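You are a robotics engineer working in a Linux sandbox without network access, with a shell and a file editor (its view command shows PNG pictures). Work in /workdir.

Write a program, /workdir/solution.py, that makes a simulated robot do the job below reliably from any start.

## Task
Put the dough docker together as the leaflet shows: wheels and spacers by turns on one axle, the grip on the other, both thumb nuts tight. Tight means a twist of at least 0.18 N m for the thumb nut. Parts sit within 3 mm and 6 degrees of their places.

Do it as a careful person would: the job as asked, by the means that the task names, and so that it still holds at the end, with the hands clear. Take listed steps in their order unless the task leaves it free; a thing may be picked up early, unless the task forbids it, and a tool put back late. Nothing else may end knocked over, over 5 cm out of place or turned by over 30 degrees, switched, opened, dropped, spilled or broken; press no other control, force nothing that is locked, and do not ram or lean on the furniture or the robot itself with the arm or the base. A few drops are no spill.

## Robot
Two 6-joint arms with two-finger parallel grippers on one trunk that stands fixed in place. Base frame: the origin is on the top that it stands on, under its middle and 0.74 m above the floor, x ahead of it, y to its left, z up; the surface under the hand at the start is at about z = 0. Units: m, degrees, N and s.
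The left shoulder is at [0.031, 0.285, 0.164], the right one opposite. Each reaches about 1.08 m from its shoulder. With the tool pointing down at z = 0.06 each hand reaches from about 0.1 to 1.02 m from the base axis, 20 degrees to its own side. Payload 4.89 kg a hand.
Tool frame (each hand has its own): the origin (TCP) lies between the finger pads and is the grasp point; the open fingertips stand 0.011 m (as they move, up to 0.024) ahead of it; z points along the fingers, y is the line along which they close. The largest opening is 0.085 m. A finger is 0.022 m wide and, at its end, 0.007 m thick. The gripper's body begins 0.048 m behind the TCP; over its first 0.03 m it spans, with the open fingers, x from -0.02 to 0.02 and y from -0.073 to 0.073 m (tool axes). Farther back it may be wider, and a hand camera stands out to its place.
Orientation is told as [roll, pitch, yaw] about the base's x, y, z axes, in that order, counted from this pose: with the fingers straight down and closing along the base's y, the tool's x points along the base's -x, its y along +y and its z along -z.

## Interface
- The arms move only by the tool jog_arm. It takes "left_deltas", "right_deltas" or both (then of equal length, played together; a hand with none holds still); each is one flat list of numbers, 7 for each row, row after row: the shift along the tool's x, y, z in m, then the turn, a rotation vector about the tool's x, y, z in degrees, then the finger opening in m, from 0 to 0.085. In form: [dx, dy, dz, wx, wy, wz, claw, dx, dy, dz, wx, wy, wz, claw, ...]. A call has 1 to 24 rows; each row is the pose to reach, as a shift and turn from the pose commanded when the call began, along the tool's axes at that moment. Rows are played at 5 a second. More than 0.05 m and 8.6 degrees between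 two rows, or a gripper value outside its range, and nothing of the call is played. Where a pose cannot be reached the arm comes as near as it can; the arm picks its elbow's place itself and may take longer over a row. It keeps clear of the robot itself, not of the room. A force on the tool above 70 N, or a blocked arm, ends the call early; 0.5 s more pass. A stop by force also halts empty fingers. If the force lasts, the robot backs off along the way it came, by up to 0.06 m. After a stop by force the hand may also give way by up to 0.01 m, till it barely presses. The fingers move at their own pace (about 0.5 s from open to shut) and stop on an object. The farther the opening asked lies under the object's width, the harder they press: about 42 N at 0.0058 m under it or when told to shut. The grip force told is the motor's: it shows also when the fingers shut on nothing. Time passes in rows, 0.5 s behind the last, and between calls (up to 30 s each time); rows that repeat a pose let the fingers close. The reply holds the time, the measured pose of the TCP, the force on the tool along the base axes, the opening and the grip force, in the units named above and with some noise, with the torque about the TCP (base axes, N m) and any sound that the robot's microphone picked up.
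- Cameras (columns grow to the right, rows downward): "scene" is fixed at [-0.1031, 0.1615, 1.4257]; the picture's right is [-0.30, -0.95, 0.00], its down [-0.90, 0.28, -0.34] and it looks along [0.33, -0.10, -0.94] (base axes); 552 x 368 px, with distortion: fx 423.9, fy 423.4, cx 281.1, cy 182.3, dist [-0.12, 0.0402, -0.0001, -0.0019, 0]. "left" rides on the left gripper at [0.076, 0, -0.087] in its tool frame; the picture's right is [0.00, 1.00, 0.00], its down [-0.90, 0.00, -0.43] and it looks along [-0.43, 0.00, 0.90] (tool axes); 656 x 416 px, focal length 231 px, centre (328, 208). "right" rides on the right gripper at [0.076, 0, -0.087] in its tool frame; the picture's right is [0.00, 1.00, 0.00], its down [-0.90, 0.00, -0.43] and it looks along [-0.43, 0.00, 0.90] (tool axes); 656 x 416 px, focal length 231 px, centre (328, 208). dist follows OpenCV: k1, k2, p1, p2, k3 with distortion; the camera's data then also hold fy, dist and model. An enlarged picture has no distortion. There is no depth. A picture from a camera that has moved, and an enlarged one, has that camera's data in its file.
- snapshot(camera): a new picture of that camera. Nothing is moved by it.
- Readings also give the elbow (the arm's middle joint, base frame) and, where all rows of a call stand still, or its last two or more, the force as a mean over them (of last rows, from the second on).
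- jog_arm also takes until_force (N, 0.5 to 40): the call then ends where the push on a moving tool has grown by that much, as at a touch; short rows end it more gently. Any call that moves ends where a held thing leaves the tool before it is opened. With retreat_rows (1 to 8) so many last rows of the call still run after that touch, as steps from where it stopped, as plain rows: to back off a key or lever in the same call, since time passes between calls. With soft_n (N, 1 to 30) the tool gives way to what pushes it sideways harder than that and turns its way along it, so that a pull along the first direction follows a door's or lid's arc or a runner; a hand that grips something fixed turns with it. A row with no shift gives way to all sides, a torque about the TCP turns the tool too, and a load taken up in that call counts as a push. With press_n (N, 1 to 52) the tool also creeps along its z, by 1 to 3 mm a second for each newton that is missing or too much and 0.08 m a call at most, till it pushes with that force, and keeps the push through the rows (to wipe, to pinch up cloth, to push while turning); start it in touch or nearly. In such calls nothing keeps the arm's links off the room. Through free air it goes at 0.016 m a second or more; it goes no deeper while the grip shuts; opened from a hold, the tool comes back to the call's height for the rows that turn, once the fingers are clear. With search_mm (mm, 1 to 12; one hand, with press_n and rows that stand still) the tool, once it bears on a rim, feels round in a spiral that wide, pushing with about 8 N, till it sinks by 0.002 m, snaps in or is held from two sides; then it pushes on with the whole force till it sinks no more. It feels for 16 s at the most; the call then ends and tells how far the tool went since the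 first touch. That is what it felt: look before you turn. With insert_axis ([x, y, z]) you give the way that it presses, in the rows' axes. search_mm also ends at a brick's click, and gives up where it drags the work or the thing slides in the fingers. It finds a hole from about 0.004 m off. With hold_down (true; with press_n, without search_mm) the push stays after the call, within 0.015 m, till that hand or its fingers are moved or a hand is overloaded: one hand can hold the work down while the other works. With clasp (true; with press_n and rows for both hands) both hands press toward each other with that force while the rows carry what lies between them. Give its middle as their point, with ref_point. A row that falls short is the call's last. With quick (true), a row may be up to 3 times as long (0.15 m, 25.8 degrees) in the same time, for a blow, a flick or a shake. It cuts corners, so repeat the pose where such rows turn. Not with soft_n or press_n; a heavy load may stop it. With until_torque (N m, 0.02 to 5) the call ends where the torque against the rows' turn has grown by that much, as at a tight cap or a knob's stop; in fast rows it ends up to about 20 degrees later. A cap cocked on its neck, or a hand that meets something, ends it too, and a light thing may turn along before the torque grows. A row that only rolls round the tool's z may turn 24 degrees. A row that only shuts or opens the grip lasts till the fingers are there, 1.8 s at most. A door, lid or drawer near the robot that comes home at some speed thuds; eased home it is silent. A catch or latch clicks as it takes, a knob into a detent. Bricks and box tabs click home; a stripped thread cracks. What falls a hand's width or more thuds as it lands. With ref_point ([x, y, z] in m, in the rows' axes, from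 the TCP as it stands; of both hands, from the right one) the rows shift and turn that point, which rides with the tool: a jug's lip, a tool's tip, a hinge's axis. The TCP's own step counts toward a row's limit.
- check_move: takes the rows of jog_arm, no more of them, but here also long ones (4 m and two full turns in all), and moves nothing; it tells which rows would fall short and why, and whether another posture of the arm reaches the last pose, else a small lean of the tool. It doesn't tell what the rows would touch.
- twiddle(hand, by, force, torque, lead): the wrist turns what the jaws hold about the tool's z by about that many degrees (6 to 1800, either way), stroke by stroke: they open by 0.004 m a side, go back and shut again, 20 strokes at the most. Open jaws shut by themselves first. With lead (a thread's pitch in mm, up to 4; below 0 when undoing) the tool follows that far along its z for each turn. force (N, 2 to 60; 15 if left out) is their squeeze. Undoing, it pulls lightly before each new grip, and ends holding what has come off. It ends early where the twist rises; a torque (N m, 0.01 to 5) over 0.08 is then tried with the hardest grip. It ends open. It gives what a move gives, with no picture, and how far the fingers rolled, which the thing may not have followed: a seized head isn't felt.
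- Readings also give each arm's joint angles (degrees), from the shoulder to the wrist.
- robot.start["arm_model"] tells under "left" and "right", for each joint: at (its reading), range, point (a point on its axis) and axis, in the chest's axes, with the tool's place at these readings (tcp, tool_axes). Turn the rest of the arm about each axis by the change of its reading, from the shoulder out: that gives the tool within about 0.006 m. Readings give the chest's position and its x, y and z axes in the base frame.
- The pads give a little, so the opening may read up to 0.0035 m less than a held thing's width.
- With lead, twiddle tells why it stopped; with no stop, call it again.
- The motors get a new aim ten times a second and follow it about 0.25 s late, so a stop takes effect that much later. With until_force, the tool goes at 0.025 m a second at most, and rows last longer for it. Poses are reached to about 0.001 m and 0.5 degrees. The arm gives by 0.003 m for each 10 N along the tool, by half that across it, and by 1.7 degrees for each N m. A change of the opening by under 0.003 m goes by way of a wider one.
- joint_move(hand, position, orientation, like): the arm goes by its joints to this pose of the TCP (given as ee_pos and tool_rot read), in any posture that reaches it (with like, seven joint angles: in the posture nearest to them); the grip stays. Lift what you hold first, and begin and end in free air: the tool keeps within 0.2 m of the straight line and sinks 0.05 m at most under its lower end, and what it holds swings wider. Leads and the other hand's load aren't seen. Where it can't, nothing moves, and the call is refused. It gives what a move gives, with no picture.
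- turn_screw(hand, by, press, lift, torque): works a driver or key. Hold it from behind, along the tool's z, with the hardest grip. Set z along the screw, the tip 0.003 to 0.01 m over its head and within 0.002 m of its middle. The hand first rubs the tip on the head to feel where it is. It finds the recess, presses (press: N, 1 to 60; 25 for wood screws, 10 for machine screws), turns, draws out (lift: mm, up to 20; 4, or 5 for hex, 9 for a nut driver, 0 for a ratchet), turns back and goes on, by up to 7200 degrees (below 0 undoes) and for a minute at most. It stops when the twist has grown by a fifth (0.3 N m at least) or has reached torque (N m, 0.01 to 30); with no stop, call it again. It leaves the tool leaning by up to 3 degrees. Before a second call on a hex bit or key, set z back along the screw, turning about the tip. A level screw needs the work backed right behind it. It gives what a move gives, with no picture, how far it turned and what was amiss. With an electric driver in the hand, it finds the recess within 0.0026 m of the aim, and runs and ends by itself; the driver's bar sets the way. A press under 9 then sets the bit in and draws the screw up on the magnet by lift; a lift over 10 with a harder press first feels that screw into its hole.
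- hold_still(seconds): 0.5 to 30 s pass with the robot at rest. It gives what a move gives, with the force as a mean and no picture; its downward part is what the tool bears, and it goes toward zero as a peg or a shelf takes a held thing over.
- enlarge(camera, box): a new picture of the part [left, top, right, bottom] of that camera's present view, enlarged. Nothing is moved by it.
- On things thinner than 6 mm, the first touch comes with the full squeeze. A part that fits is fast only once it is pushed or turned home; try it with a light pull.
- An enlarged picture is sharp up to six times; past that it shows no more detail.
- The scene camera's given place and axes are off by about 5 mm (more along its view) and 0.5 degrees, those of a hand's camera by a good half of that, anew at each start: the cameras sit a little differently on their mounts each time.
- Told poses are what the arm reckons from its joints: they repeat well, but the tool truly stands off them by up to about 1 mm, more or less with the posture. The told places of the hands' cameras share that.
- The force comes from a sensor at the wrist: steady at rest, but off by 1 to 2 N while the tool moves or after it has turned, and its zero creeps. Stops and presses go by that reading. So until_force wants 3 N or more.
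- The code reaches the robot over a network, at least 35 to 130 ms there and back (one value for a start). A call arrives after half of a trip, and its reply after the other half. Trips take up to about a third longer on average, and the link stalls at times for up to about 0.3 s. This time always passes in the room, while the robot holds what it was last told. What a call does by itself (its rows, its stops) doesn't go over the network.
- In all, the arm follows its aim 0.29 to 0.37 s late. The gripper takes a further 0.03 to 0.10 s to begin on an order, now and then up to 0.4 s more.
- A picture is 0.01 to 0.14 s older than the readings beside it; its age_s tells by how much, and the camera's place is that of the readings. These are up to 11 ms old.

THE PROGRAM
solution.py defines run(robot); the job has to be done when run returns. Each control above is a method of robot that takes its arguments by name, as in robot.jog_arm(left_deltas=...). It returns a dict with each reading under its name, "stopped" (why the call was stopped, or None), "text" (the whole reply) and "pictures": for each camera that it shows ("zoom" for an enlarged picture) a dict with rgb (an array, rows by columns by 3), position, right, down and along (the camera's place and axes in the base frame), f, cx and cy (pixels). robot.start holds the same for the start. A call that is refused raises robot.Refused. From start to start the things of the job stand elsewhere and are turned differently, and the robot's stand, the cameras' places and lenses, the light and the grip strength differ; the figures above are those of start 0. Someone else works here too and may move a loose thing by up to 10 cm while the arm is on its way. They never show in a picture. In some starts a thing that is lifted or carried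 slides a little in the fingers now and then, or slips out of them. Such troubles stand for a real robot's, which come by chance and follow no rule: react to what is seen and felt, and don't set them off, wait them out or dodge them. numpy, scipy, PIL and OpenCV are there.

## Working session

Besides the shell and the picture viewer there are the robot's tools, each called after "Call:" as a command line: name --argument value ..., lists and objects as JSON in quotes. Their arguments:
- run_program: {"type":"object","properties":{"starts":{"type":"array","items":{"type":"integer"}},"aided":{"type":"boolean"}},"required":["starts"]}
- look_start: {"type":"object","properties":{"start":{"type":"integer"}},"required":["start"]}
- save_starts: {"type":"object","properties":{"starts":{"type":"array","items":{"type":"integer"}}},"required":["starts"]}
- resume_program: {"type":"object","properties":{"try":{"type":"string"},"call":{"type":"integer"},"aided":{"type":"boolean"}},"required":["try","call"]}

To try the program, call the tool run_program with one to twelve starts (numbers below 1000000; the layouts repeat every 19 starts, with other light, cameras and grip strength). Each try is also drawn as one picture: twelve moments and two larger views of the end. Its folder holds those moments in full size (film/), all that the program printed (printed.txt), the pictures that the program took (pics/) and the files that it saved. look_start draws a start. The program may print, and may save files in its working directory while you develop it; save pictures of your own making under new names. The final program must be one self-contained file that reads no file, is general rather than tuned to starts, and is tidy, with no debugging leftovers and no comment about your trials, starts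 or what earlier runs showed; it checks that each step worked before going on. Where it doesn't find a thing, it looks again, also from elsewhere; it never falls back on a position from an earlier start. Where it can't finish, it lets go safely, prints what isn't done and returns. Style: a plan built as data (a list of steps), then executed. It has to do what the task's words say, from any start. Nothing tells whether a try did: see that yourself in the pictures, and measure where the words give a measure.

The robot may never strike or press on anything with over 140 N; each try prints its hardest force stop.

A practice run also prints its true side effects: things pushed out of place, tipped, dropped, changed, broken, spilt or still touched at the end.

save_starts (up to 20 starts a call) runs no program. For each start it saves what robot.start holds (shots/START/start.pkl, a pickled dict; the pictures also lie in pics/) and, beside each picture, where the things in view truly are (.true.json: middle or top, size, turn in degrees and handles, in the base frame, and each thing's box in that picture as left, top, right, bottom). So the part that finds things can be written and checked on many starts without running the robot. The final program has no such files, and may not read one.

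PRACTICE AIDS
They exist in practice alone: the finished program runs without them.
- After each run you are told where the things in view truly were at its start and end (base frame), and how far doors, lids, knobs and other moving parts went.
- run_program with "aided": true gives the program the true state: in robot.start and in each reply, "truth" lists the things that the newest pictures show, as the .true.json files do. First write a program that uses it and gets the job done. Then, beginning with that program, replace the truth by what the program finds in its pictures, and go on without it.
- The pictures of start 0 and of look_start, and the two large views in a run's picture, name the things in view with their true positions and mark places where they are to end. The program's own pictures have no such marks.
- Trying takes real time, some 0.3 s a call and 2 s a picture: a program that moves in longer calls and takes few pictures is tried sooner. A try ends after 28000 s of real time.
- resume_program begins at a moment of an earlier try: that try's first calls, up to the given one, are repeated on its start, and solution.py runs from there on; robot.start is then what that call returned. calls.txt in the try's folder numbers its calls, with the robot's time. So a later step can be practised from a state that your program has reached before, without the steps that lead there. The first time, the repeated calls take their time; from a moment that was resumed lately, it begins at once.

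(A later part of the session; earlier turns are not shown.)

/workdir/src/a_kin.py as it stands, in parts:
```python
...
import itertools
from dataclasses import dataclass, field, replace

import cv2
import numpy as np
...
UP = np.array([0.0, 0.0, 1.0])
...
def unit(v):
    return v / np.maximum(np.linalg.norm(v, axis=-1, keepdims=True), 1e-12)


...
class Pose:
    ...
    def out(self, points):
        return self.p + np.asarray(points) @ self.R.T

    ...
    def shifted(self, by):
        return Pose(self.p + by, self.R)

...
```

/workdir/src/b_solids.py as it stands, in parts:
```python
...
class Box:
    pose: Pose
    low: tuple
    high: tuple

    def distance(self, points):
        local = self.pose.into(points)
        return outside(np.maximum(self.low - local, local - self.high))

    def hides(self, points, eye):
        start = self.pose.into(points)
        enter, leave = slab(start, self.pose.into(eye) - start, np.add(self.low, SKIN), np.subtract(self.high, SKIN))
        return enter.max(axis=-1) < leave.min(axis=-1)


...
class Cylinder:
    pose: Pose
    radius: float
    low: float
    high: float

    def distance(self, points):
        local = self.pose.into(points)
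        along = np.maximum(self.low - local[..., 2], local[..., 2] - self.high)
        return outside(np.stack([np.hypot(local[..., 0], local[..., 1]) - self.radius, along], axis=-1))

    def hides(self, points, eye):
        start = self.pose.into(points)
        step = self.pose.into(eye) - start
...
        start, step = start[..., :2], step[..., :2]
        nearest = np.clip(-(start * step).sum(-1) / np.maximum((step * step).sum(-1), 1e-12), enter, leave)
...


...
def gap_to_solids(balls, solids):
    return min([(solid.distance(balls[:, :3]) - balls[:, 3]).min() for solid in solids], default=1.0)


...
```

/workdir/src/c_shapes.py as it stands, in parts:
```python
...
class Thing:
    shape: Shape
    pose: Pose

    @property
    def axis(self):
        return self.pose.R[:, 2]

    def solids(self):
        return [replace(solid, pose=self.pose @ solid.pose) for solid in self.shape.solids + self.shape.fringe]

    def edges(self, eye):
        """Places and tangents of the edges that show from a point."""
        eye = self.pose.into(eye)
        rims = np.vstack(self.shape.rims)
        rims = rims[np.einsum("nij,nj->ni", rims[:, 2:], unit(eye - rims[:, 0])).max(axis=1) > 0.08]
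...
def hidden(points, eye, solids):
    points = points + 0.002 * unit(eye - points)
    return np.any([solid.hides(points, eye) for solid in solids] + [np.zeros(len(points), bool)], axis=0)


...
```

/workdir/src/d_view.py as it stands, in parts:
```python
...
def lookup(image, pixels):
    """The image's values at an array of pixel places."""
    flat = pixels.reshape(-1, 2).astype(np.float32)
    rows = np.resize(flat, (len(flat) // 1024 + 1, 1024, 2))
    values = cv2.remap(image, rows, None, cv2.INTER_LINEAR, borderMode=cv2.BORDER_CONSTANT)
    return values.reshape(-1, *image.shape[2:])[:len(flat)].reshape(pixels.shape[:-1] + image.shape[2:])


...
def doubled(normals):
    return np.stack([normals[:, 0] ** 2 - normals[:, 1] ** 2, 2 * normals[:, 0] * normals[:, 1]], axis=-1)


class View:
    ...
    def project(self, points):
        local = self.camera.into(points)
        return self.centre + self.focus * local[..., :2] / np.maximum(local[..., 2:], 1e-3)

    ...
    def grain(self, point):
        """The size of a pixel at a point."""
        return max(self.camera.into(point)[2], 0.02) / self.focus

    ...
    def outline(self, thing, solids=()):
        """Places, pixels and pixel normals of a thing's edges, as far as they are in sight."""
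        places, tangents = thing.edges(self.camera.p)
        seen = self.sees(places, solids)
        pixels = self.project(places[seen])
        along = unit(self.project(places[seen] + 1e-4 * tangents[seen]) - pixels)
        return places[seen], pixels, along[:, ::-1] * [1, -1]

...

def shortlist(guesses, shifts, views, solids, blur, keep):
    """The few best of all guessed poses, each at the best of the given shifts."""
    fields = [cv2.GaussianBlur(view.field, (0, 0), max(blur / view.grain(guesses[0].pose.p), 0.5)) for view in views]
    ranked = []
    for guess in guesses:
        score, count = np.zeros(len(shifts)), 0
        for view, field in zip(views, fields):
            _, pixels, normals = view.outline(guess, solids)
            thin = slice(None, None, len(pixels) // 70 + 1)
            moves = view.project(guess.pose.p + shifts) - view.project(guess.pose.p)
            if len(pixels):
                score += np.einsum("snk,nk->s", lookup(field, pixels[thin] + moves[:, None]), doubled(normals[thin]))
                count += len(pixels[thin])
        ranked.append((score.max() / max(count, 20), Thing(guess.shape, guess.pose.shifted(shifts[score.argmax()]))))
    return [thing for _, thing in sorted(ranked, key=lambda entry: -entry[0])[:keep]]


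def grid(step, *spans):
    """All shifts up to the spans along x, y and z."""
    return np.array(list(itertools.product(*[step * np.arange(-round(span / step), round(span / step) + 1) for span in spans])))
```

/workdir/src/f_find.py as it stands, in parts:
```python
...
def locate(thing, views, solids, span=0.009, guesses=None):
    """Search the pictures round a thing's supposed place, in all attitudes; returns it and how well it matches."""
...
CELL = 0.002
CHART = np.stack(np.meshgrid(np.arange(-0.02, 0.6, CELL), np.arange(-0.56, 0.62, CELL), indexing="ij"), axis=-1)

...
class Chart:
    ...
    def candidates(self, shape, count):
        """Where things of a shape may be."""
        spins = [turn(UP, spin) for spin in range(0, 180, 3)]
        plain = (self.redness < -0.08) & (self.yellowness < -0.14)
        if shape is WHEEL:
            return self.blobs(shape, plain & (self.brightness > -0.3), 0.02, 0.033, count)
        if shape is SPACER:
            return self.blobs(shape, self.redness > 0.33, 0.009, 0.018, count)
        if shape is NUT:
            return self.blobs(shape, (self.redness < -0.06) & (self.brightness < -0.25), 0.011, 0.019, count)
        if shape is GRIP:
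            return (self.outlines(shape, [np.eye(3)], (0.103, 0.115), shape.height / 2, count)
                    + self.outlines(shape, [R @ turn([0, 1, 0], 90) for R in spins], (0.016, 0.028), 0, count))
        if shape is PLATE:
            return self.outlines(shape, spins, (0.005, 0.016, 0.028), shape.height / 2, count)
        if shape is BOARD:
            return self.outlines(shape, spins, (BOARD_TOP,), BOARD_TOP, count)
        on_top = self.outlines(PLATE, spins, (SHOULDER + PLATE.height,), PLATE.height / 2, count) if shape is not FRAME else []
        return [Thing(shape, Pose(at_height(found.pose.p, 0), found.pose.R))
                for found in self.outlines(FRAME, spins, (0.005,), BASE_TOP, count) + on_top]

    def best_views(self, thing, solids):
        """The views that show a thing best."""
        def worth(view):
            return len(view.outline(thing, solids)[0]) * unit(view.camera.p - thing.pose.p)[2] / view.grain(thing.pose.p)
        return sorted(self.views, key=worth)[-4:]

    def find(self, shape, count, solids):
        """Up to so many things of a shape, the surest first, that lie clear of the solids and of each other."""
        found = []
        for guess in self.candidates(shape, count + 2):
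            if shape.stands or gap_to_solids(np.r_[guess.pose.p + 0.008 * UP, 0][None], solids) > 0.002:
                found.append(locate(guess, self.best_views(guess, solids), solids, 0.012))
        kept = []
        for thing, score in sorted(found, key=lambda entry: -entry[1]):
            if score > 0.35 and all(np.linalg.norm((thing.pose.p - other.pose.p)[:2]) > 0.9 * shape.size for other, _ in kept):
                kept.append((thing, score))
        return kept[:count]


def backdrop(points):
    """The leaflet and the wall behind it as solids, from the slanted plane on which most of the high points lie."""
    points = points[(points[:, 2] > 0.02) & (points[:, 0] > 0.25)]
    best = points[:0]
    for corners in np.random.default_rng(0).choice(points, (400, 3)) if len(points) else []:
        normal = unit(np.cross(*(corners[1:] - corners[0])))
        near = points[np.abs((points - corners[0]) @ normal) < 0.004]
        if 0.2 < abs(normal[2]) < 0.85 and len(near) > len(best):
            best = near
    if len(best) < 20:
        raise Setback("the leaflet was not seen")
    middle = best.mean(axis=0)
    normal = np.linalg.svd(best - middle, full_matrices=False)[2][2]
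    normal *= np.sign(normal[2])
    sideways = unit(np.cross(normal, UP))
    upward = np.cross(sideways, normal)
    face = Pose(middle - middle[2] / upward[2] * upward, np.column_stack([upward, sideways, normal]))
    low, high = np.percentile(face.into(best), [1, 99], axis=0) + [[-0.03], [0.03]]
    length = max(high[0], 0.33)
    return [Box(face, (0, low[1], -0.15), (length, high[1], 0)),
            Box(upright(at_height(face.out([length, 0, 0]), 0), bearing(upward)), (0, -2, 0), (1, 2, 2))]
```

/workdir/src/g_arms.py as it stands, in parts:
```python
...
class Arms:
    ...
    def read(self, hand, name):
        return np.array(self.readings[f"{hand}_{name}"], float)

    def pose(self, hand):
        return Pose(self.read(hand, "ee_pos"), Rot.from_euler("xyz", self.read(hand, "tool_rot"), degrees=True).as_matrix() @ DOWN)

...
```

```bash
cd /workdir; python - <<'E'
s=open('src/d_view.py').read()
i=s.index('def shortlist('); j=s.index('def grid(')
s=s[:i]+'''def shortlist(guesses, shifts, views, solids, blur, keep):
    """The few best of the guessed poses, which share one place, each at the best of the given shifts."""
    place = guesses[0].pose.p
    scores, counts = np.zeros((len(guesses), len(shifts))), np.zeros(len(guesses))
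    for view in views:
        spread = max(blur / view.grain(place), 0.6)
        field = cv2.GaussianBlur(view.field, (0, 0), spread)
        moves = np.clip((view.project(place + shifts) - view.project(place)) / (2 * spread), -40, 40)
        low, high = np.floor(moves.min(axis=0)), np.ceil(moves.max(axis=0))
        offsets = 2 * spread * np.stack(np.meshgrid(*map(np.arange, low, high + 1)), axis=-1)
        for k, guess in enumerate(guesses):
            _, pixels, normals = view.outline(guess, solids)
            thin = slice(None, None, len(pixels) // 80 + 1)
            if len(pixels):
                found = lookup(field, pixels[thin] + offsets[:, :, None])
                scores[k] += lookup(np.tensordot(found, doubled(normals[thin]).astype(np.float32)), moves - low)
                counts[k] += len(pixels[thin])
    order = np.argsort(-scores.max(axis=1) / np.maximum(counts, 20))[:keep]
    return [Thing(guesses[k].shape, guesses[k].pose.shifted(shifts[scores[k].argmax()])) for k in order]


'''+s[j:]
s=s.replace('''    return np.array(list(itertools.product(*[step * np.arange(-round(span / step), round(span / step) + 1) for span in spans])))''','''    return np.stack(np.meshgrid(*[step * np.arange(-round(span / step), round(span / step) + 1) for span in spans]), axis=-1).reshape(-1, 3)''')
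s=s.replace('''    flat = pixels.reshape(-1, 2).astype(np.float32)
    rows = np.resize(flat, (len(flat) // 1024 + 1, 1024, 2))
    values = cv2.remap(image, rows, None, cv2.INTER_LINEAR, borderMode=cv2.BORDER_CONSTANT)
    return values.reshape(-1, *image.shape[2:])[:len(flat)].reshape(pixels.shape[:-1] + image.shape[2:])
''','''    rows = pixels.reshape(len(pixels), -1, 2).astype(np.float32)
    values = cv2.remap(image, rows, None, cv2.INTER_LINEAR, borderMode=cv2.BORDER_CONSTANT)
    return values.reshape(pixels.shape[:-1] + image.shape[2:])
''')
s=s.replace("""    @property
    def camera(self):
        return self.tool @ self.mount
""","""    @property
    def camera(self):
        return self.tool @ self.mount
""")
open('src/d_view.py','w').write(s)
s=open('src/c_shapes.py').read()
s=s.replace('''    points = points + 0.002 * unit(eye - points)
    return np.any([solid.hides(points, eye) for solid in solids] + [np.zeros(len(points), bool)], axis=0)
''','''    """Which of the points lie behind one of the solids."""
    behind = np.zeros(len(points), bool)
    if len(points):
        points = points + 0.002 * unit(eye - points)
        middle = points.mean(axis=0)
        spread, sight = np.linalg.norm(points - middle, axis=1).max(), eye - middle
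        for solid in solids:
            centre, radius = solid.ball
            nearest = middle + np.clip((centre - middle) @ sight / (sight @ sight), 0, 1) * sight - centre
            if nearest @ nearest < (radius + spread) ** 2:
                behind |= solid.hides(points, eye)
    return behind
''')
open('src/c_shapes.py','w').write(s)
s=open('src/b_solids.py').read()
s=s.replace('''    high: tuple

''','''    high: tuple

    @cached_property
    def ball(self):
        return self.pose.out(np.add(self.low, self.high) / 2), np.linalg.norm(np.subtract(self.high, self.low)) / 2

''').replace('''    high: float

''','''    high: float

    @cached_property
    def ball(self):
        return self.pose.out((self.low + self.high) / 2 * UP), np.hypot(self.radius, (self.high - self.low) / 2)

''')
open('src/b_solids.py','w').write(s)
s=open('src/a_kin.py').read()
s=s.replace("from dataclasses import dataclass, field, replace\n","from dataclasses import dataclass, field, replace\nfrom functools import cached_property\n")
open('src/a_kin.py','w').write(s)
s=open('src/f_find.py').read()
s=s.replace("np.arange(-0.02, 0.6, CELL), np.arange(-0.56, 0.62, CELL)","CELL * np.arange(-10, 310), CELL * np.arange(-290, 310)")
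s=s.replace("self.redness > 0.33, 0.009","(self.redness > 0.33) & (self.yellowness < 0.12), 0.009")
s=s.replace('''        found = []
        for guess in self.candidates(shape, count + 2):
            if shape.stands or gap_to_solids(np.r_[guess.pose.p + 0.008 * UP, 0][None], solids) > 0.002:
                found.append(locate(guess, self.best_views(guess, solids), solids, 0.012))
        kept = []
        for thing, score in sorted(found, key=lambda entry: -entry[1]):
            if score > 0.35 and all(''','''        def free(thing):
            return shape.stands or gap_to_solids(np.r_[thing.pose.p, 0.002][None], solids) > 0

        found = [locate(guess, self.best_views(guess, solids), solids, 0.012) for guess in self.candidates(shape, count + 2) if free(guess)]
        kept = []
        for thing, score in sorted(found, key=lambda entry: -entry[1]):
            if score > 0.3 and free(thing) and all(''')
s=s.replace("(0, -2, 0), (1, 2, 2))]","(0.04, -2, 0), (1, 2, 2))]")
open('src/f_find.py','w').write(s)
E
export OMP_NUM_THREADS=1; python t5.py 0 > tmp/o0 & python -m cProfile -o tmp/prof t5.py 1 > tmp/o1; wait; cat tmp/o0 tmp/o1 | sed 's/leaflet \[.*\] bo/bo/'; python -c "
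import pstats; pstats.Stats('tmp/prof').sort_stats('cumtime').print_stats(22)" | tail -24 | cut -c1-130
```

```text
38 bo 0.92 0.69 | fr 0.77 | gr 0.64 0.36(e254 t0 y0) | si 0.96 0.32(e158 t0 y90) | wh 0.69 0.69 0.66 0.66 | sp 0.79 0.77 0.73 | nu 0.77 0.75 0.34(e705 t87 y0) | 38
40 bo 0.75 0.63 | fr 0.71 | gr 0.62 | si 0.83 0.32(e160 t0 y90) | wh 0.61 0.59 0.57 0.55 | sp 0.75 0.71 0.59 | nu 0.76 0.64 0.34(e556 t123 y0) | 37
45 bo 0.93 0.71 | fr 0.66 | gr 0.68 | si 0.91 0.34(e157 t0 y90) | wh 0.66 0.65 0.63 0.62 | sp 0.76 0.68 0.67 | nu 0.65 0.54 | 37
49 bo 0.86 0.85 | fr 0.68 | gr 0.77 0.32(e477 t84 y0) | si 0.93 0.38(e73 t13 y-91) | wh 0.68 0.66 0.63 0.63 | sp 0.71 0.71 0.60 | nu 0.83 0.75 0.38(e630 t95 y0) | 31
56 bo 0.73 0.69 | fr 0.61 | gr 0.70 | si 0.94 0.31(e192 t0 y-0) | wh 0.65 0.64 0.63 0.63 | sp 0.81 0.74 0.73 | nu 0.73 0.61 | 34
39 bo 0.76 0.73 | fr 0.72 | gr 0.69 0.38(e139 t85 y0) | si 0.95 0.33(e157 t0 y90) | wh 0.71 0.69 0.65 0.62 | sp 0.84 0.69 0.56 | nu 0.71 0.58 | 47
43 bo 0.73 0.60 | fr 0.67 | gr 0.74 | si 0.83 0.33(e100 t0 y90) | wh 0.67 0.66 0.65 0.61 | sp 0.67 0.66 0.58 | nu 0.84 0.58 | 47
46 bo 0.85 0.85 | fr 0.71 | gr 0.66 0.34(e115 t90 y0) | si 0.88 0.37(e484 t14 y94) | wh 0.67 0.62 0.62 0.62 | sp 0.66 0.64 0.63 | nu 0.76 0.75 0.35(e711 t91 y0) | 46
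54 bo 0.80 0.75 | fr 0.65 | gr 0.49 | si 0.95 0.37(e76 t0 y90) | wh 0.58 0.57 0.57 0.54 | sp 0.82 0.76 0.70 | nu 0.80 0.72 | 42
    541/1    0.007    0.000  190.793  190.793 {built-in method builtins.exec}
        1    0.005    0.005  190.793  190.793 t5.py:1(<module>)
       28    0.016    0.001  178.190    6.364 /workdir/src/f_find.py:173(find)
      136    0.013    0.000  146.957    1.081 /workdir/src/f_find.py:44(locate)
    58880    2.360    0.000  108.309    0.002 /workdir/src/d_view.py:62(outline)
      136   10.872    0.080   76.019    0.559 /workdir/src/d_view.py:126(shortlist)
   118772   15.046    0.000   65.637    0.001 /workdir/src/c_shapes.py:85(hidden)
      680    0.020    0.000   64.337    0.095 /workdir/src/f_find.py:31(settle)
      975    1.753    0.002   58.973    0.060 /workdir/src/d_view.py:89(refine)
    58880    1.653    0.000   53.388    0.001 /workdir/src/d_view.py:56(sees)
    59844    6.745    0.000   48.868    0.001 /workdir/src/c_shapes.py:64(edges)
       28    0.031    0.001   28.360    1.013 /workdir/src/f_find.py:146(candidates)
       20    5.493    0.275   28.085    1.404 /workdir/src/f_find.py:131(outlines)
  2245602   23.392    0.000   23.392    0.000 {method 'reduce' of 'numpy.ufunc' objects}
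   337015    3.717    0.000   20.858    0.000 /workdir/src/b_solids.py:34(hides)
   113794    0.626    0.000   13.918    0.000 /workdir/src/d_view.py:5(lookup)
   137124    4.777    0.000   12.916    0.000 /workdir/src/b_solids.py:56(hides)
     1688    0.844    0.001   12.907    0.008 /workdir/src/f_find.py:114(spectrum)
     1270    0.077    0.000   11.610    0.009 /workdir/src/d_view.py:114(match)
   113794   11.598    0.000   11.598    0.000 {remap}
```

```bash
cd /workdir && ls && wc -l src/*.py && cat src/a_kin.py src/b_solids.py
```

```text
base.py
cal0.py
cal1.py
chk.py
dv.py
exp1.py
exp2.py
exp3.py
exp4.py
exp5.py
exp_head.py
mont.py
pics
rect.py
runs
shots
show.py
solution.py
src
start0
t1.py
t2.py
t3.py
t4.py
t5.py
t_kin.py
t_post.py
tab.py
tmp
  146 src/a_kin.py
  145 src/b_solids.py
  160 src/c_shapes.py
  149 src/d_view.py
   53 src/e_calibrate.py
  206 src/f_find.py
  100 src/g_arms.py
  203 src/h_plan.py
   51 src/x_dev.py
 1213 total
import copy
import heapq
import itertools
from dataclasses import dataclass, field, replace
from functools import cached_property

import cv2
import numpy as np
from scipy import fft, ndimage
from scipy.optimize import least_squares
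from scipy.spatial.transform import Rotation as Rot

MM = 0.001
HANDS = ("left", "right")
OTHER = {"left": "right", "right": "left"}
SIDE = {"left": 1.0, "right": -1.0}
UP = np.array([0.0, 0.0, 1.0])
DOWN = np.diag([-1.0, 1.0, -1.0])  # the tool's axes with the fingers straight down


class Setback(Exception):
    """A step did not go as planned; it may be tried again."""


# ---------------------------------------------------------------- geometry

def unit(v):
    return v / np.maximum(np.linalg.norm(v, axis=-1, keepdims=True), 1e-12)


def turn(axis, degrees):
    return Rot.from_rotvec(np.asarray(axis) * np.radians(degrees)).as_matrix()


def heading(degrees):
    return np.array([np.cos(np.radians(degrees)), np.sin(np.radians(degrees)), 0.0])


def bearing(v):
    return float(np.degrees(np.arctan2(v[1], v[0])))


def angle(a, b):
    return float(np.degrees(np.arccos(np.clip(unit(a) @ unit(b), -1, 1))))


def wrap(degrees, period=360.0):
    return (degrees + period / 2) % period - period / 2


def swing(a, b):
    """The smallest rotation that takes direction a to direction b."""
    return turn(unit(np.cross(a, b)), angle(a, b))


def at_height(p, z):
    return np.array([p[0], p[1], z])


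def tool_down(yaw, lean=0.0):
    """Fingers down, the camera behind them as seen along yaw; lean > 0 lifts the camera."""
    return turn(UP, yaw) @ turn([0, 1, 0], lean) @ DOWN


@dataclass
class Pose:
    p: np.ndarray
    R: np.ndarray

    def __matmul__(self, other):
        return Pose(self.p + self.R @ other.p, self.R @ other.R)

    def inverse(self):
        return Pose(-self.R.T @ self.p, self.R.T)

    def out(self, points):
        return self.p + np.asarray(points) @ self.R.T

    def into(self, points):
        return (np.asarray(points) - self.p) @ self.R

    def shifted(self, by):
        return Pose(self.p + by, self.R)

    def toward(self, other, share):
        spin = Rot.from_matrix(self.R.T @ other.R).as_rotvec()
        return Pose(self.p + share * (other.p - self.p), self.R @ Rot.from_rotvec(share * spin).as_matrix())

    def gap(self, other):
        """Distance and angle to another pose."""
        return np.linalg.norm(other.p - self.p), np.degrees(Rot.from_matrix(self.R.T @ other.R).magnitude())


# ---------------------------------------------------------------- the arms

ARM_BASE = {hand: np.array([0.06, 0.42 * SIDE[hand], 0.164]) for hand in HANDS}
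UPPER_ARM, FOREARM, WRIST_SIDE, WRIST_LINK, WRIST_TO_TCP = 0.425, 0.392, 0.134, 0.1, 0.242
JOINT_LOW = np.array([-165, -90, 12, -60, 20, -168])
JOINT_HIGH = np.array([165, 105, 160, 268, 160, 168])
CAMERA_MOUNT = Pose(np.array([0.0762, 0, -0.087]), Rot.from_euler("zxy", [90, 0, -25.46], degrees=True).as_matrix())


def arm_plane(hand, base_angle):
    """The directions ahead and inward of an arm at this angle of its first joint."""
    return heading(-SIDE[hand] * base_angle), heading(-SIDE[hand] * (base_angle + 90))


def arm_points(hand, q):
    """Elbow, wrist joints and the tool's pose for six joint angles."""
    ahead, inward = arm_plane(hand, q[0])
    slope = np.radians([q[1], q[1] + q[2], q[1] + q[2] + 90 - q[3]])
    upper, fore, link = np.outer(np.sin(slope), ahead) + np.outer(np.cos(slope), UP)
    elbow = ARM_BASE[hand] + UPPER_ARM * upper
    wrist = elbow + FOREARM * fore
    centre = wrist + WRIST_SIDE * inward + WRIST_LINK * link
    bend, roll = np.radians(q[4]), np.radians(q[5])
    z = np.cos(bend) * inward + np.sin(bend) * SIDE[hand] * np.cross(link, inward)
    x = -np.cos(roll) * link + np.sin(roll) * SIDE[hand] * np.cross(z, link)
    return elbow, wrist, centre, Pose(centre + WRIST_TO_TCP * z, np.column_stack([x, np.cross(z, x), z]))


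def forward(hand, q):
    return arm_points(hand, q)[3]


def joints_for(hand, pose, slack=0.0):
    """Joint angles for a pose of the tool (elbow up), or None where it is out of range."""
    x, z = pose.R[:, 0], pose.R[:, 2]
    centre = pose.p - WRIST_TO_TCP * z - ARM_BASE[hand]
    radius = np.hypot(*centre[:2])
    if radius < WRIST_SIDE + 0.015:
        return None
    base_angle = wrap(-SIDE[hand] * bearing(centre) - np.degrees(np.arcsin(WRIST_SIDE / radius)))
    ahead, inward = arm_plane(hand, base_angle)
    link = SIDE[hand] * unit(np.cross(inward, z))
    wrist = centre - WRIST_LINK * link
    u, v = wrist @ ahead, wrist[2]
    cosine = (u * u + v * v - UPPER_ARM ** 2 - FOREARM ** 2) / (2 * UPPER_ARM * FOREARM)
    if abs(cosine) > 1:
        return None
    elbow = np.arccos(cosine)
    shoulder = np.arctan2(u, v) - np.arctan2(FOREARM * np.sin(elbow), UPPER_ARM + FOREARM * np.cos(elbow))
    pitch = shoulder + elbow + np.arctan2(link[2], link @ ahead)
    roll = np.arctan2(SIDE[hand] * x @ np.cross(z, link), -x @ link)
    q = np.r_[base_angle, np.degrees([shoulder, elbow, pitch, np.arccos(z @ inward), roll])]
    return q if np.all(q >= JOINT_LOW - slack) and np.all(q <= JOINT_HIGH + slack) else None


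# ---------------------------------------------------------------- solids, for clearance and for what hides what

SKIN = 0.0007  # a solid hides nothing that lies less deep in it than this


def slab(start, step, low, high):
    """The stretch of the rays start + t * step, 0 < t < 1, that lies between two bounds."""
    step = np.where(np.abs(step) < 1e-9, 1e-9, step)
    a, b = (low - start) / step, (high - start) / step
    return np.maximum(np.minimum(a, b), 0), np.minimum(np.maximum(a, b), 1)


def outside(excess):
    """Signed distance from the amounts by which a point exceeds a solid's bounds."""
    return np.linalg.norm(np.maximum(excess, 0), axis=-1) + np.minimum(excess.max(axis=-1), 0)


@dataclass
class Box:
    pose: Pose
    low: tuple
    high: tuple

    @cached_property
    def ball(self):
        return self.pose.out(np.add(self.low, self.high) / 2), np.linalg.norm(np.subtract(self.high, self.low)) / 2

    def distance(self, points):
        local = self.pose.into(points)
        return outside(np.maximum(self.low - local, local - self.high))

    def hides(self, points, eye):
        start = self.pose.into(points)
        enter, leave = slab(start, self.pose.into(eye) - start, np.add(self.low, SKIN), np.subtract(self.high, SKIN))
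        return enter.max(axis=-1) < leave.min(axis=-1)


@dataclass
class Cylinder:
    pose: Pose
    radius: float
    low: float
    high: float

    @cached_property
    def ball(self):
        return self.pose.out((self.low + self.high) / 2 * UP), np.hypot(self.radius, (self.high - self.low) / 2)

    def distance(self, points):
        local = self.pose.into(points)
        along = np.maximum(self.low - local[..., 2], local[..., 2] - self.high)
        return outside(np.stack([np.hypot(local[..., 0], local[..., 1]) - self.radius, along], axis=-1))

    def hides(self, points, eye):
        start = self.pose.into(points)
        step = self.pose.into(eye) - start
        enter, leave = slab(start[..., 2], step[..., 2], self.low + SKIN, self.high - SKIN)
        start, step = start[..., :2], step[..., :2]
        nearest = np.clip(-(start * step).sum(-1) / np.maximum((step * step).sum(-1), 1e-12), enter, leave)
        return (enter < leave) & (np.linalg.norm(start + nearest[..., None] * step, axis=-1) < self.radius - SKIN)


def upright(p, yaw=0.0):
    return Pose(np.array(p, float), turn(UP, yaw))


ORIGIN = upright([0, 0, 0])
TABLE = Box(ORIGIN, (-2, -2, -0.1), (2, 2, 0))
CAMERA_POST = [
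    Cylinder(ORIGIN, 0.053, 0, 0.06),
    Box(ORIGIN, (-0.13, -0.028, 0.06), (0.071, 0.028, 0.107)),
    Cylinder(Pose(np.array([-0.005, 0, 0.1]), turn([0, 1, 0], -8)), 0.03, 0, 1.0),
]


def fingertip(opening):
    """How far the fingertips stand ahead of the TCP; they move on an arc."""
    link = 0.057
    return 0.024 - link * (1 - np.sqrt(1 - (opening / 2 / link - 0.1) ** 2))


def finger_boxes(tool, opening):
    """The gripper as its own camera sees it, with a small margin."""
    inner, tip = opening / 2 - 0.0015, fingertip(opening) + 0.0015
    boxes = [Box(tool, (-0.021, -0.075, -0.11), (0.021, 0.075, -0.051))]
    for x, y0, y1, z0, z1 in ((0.0125, inner, inner + 0.01, tip - 0.04, tip),
                              (0.0125, inner + 0.005, inner + 0.018, tip - 0.04, tip - 0.003),
                              (0.02, inner, 0.075, -0.06, tip - 0.036),
                              (0.02, min(inner, 0.008), 0.075, -0.06, -0.03)):
        boxes += [Box(tool, (-x, y0, z0), (x, y1, z1)), Box(tool, (-x, -y1, z0), (x, -y0, z1))]
    return boxes


def finger_balls(opening):
    """Balls (x, y, z, radius) in the tool's axes that fill the two finger ends."""
    inner, tip = opening / 2, fingertip(opening)
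    rows = [(x, inner + y, tip - z, 0.0035) for x in (-0.0075, 0, 0.0075)
            for y, z in ((0.0035, 0.0035), (0.0105, 0.009), (0.0035, 0.014), (0.011, 0.02), (0.0035, 0.028))]
    return np.array([(x, s * y, z, r) for x, y, z, r in rows for s in (-1, 1)])


def hand_balls(opening):
    """Balls in the tool's axes that fill the hand behind the finger ends, with its camera."""
    inner, tip = opening / 2, fingertip(opening)
    pairs = [(0, inner + 0.014, tip - 0.046, 0.016), (0, inner / 2 + 0.037, -0.047, 0.016),
             (0, 0.051, -0.072, 0.019), (0, 0.02, -0.069, 0.022), (0, 0.025, -0.097, 0.022),
             (0.082, 0.008, -0.102, 0.022)]
    singles = [(0, 0, -0.125, 0.04), (-0.038, 0, -0.095, 0.02), (-0.038, 0, -0.115, 0.02), (0.052, 0, -0.118, 0.014),
               (0, 0, -0.165, 0.045), (0, 0, -0.21, 0.045), (0, 0, -0.258, 0.046)]
    return np.array([(x, s * y, z, r) for x, y, z, r in pairs for s in (-1, 1)] + singles)


def placed(pose, balls):
    return np.column_stack([pose.out(balls[:, :3]), balls[:, 3]])


def arm_balls(hand, q):
    """Balls that fill the arm: its foot with the upper arm, and the links from the elbow to the wrist."""
    elbow, wrist, centre, _ = arm_points(hand, q)
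    base, (ahead, inward) = ARM_BASE[hand], arm_plane(hand, q[0])

    def row(a, b, count, radius):
        return np.column_stack([np.linspace(a, b, count), np.full(count, radius)])

    bend, cap = wrist + WRIST_SIDE * inward, base + 0.187 * inward - 0.036 * UP
    near = [row(at_height(base, 0.03), base, 3, 0.07), row(base + 0.07 * inward, base + 0.14 * inward, 2, 0.07),
            row(base + 0.138 * inward, elbow + 0.138 * inward, 9, 0.054),
            row(cap - 0.025 * ahead, cap + 0.025 * ahead, 3, 0.03)]
    far = [row(elbow, elbow + 0.14 * inward, 3, 0.068), row(elbow, wrist, 9, 0.046),
           row(wrist - 0.01 * inward, bend, 4, 0.048), row(bend - 0.15 * (centre - bend), centre, 3, 0.048)]
    return np.vstack(near), np.vstack(far)


def whole_arm(hand, q):
    return np.vstack([*arm_balls(hand, q), placed(forward(hand, q), np.vstack([hand_balls(0.085), finger_balls(0.085)]))])


def gap_to_solids(balls, solids):
    return min([(solid.distance(balls[:, :3]) - balls[:, 3]).min() for solid in solids], default=1.0)


def gap_to_balls(a, b):
    return (np.linalg.norm(a[:, None, :3] - b[None, :, :3], axis=2) - a[:, None, 3] - b[None, :, 3]).min()
```

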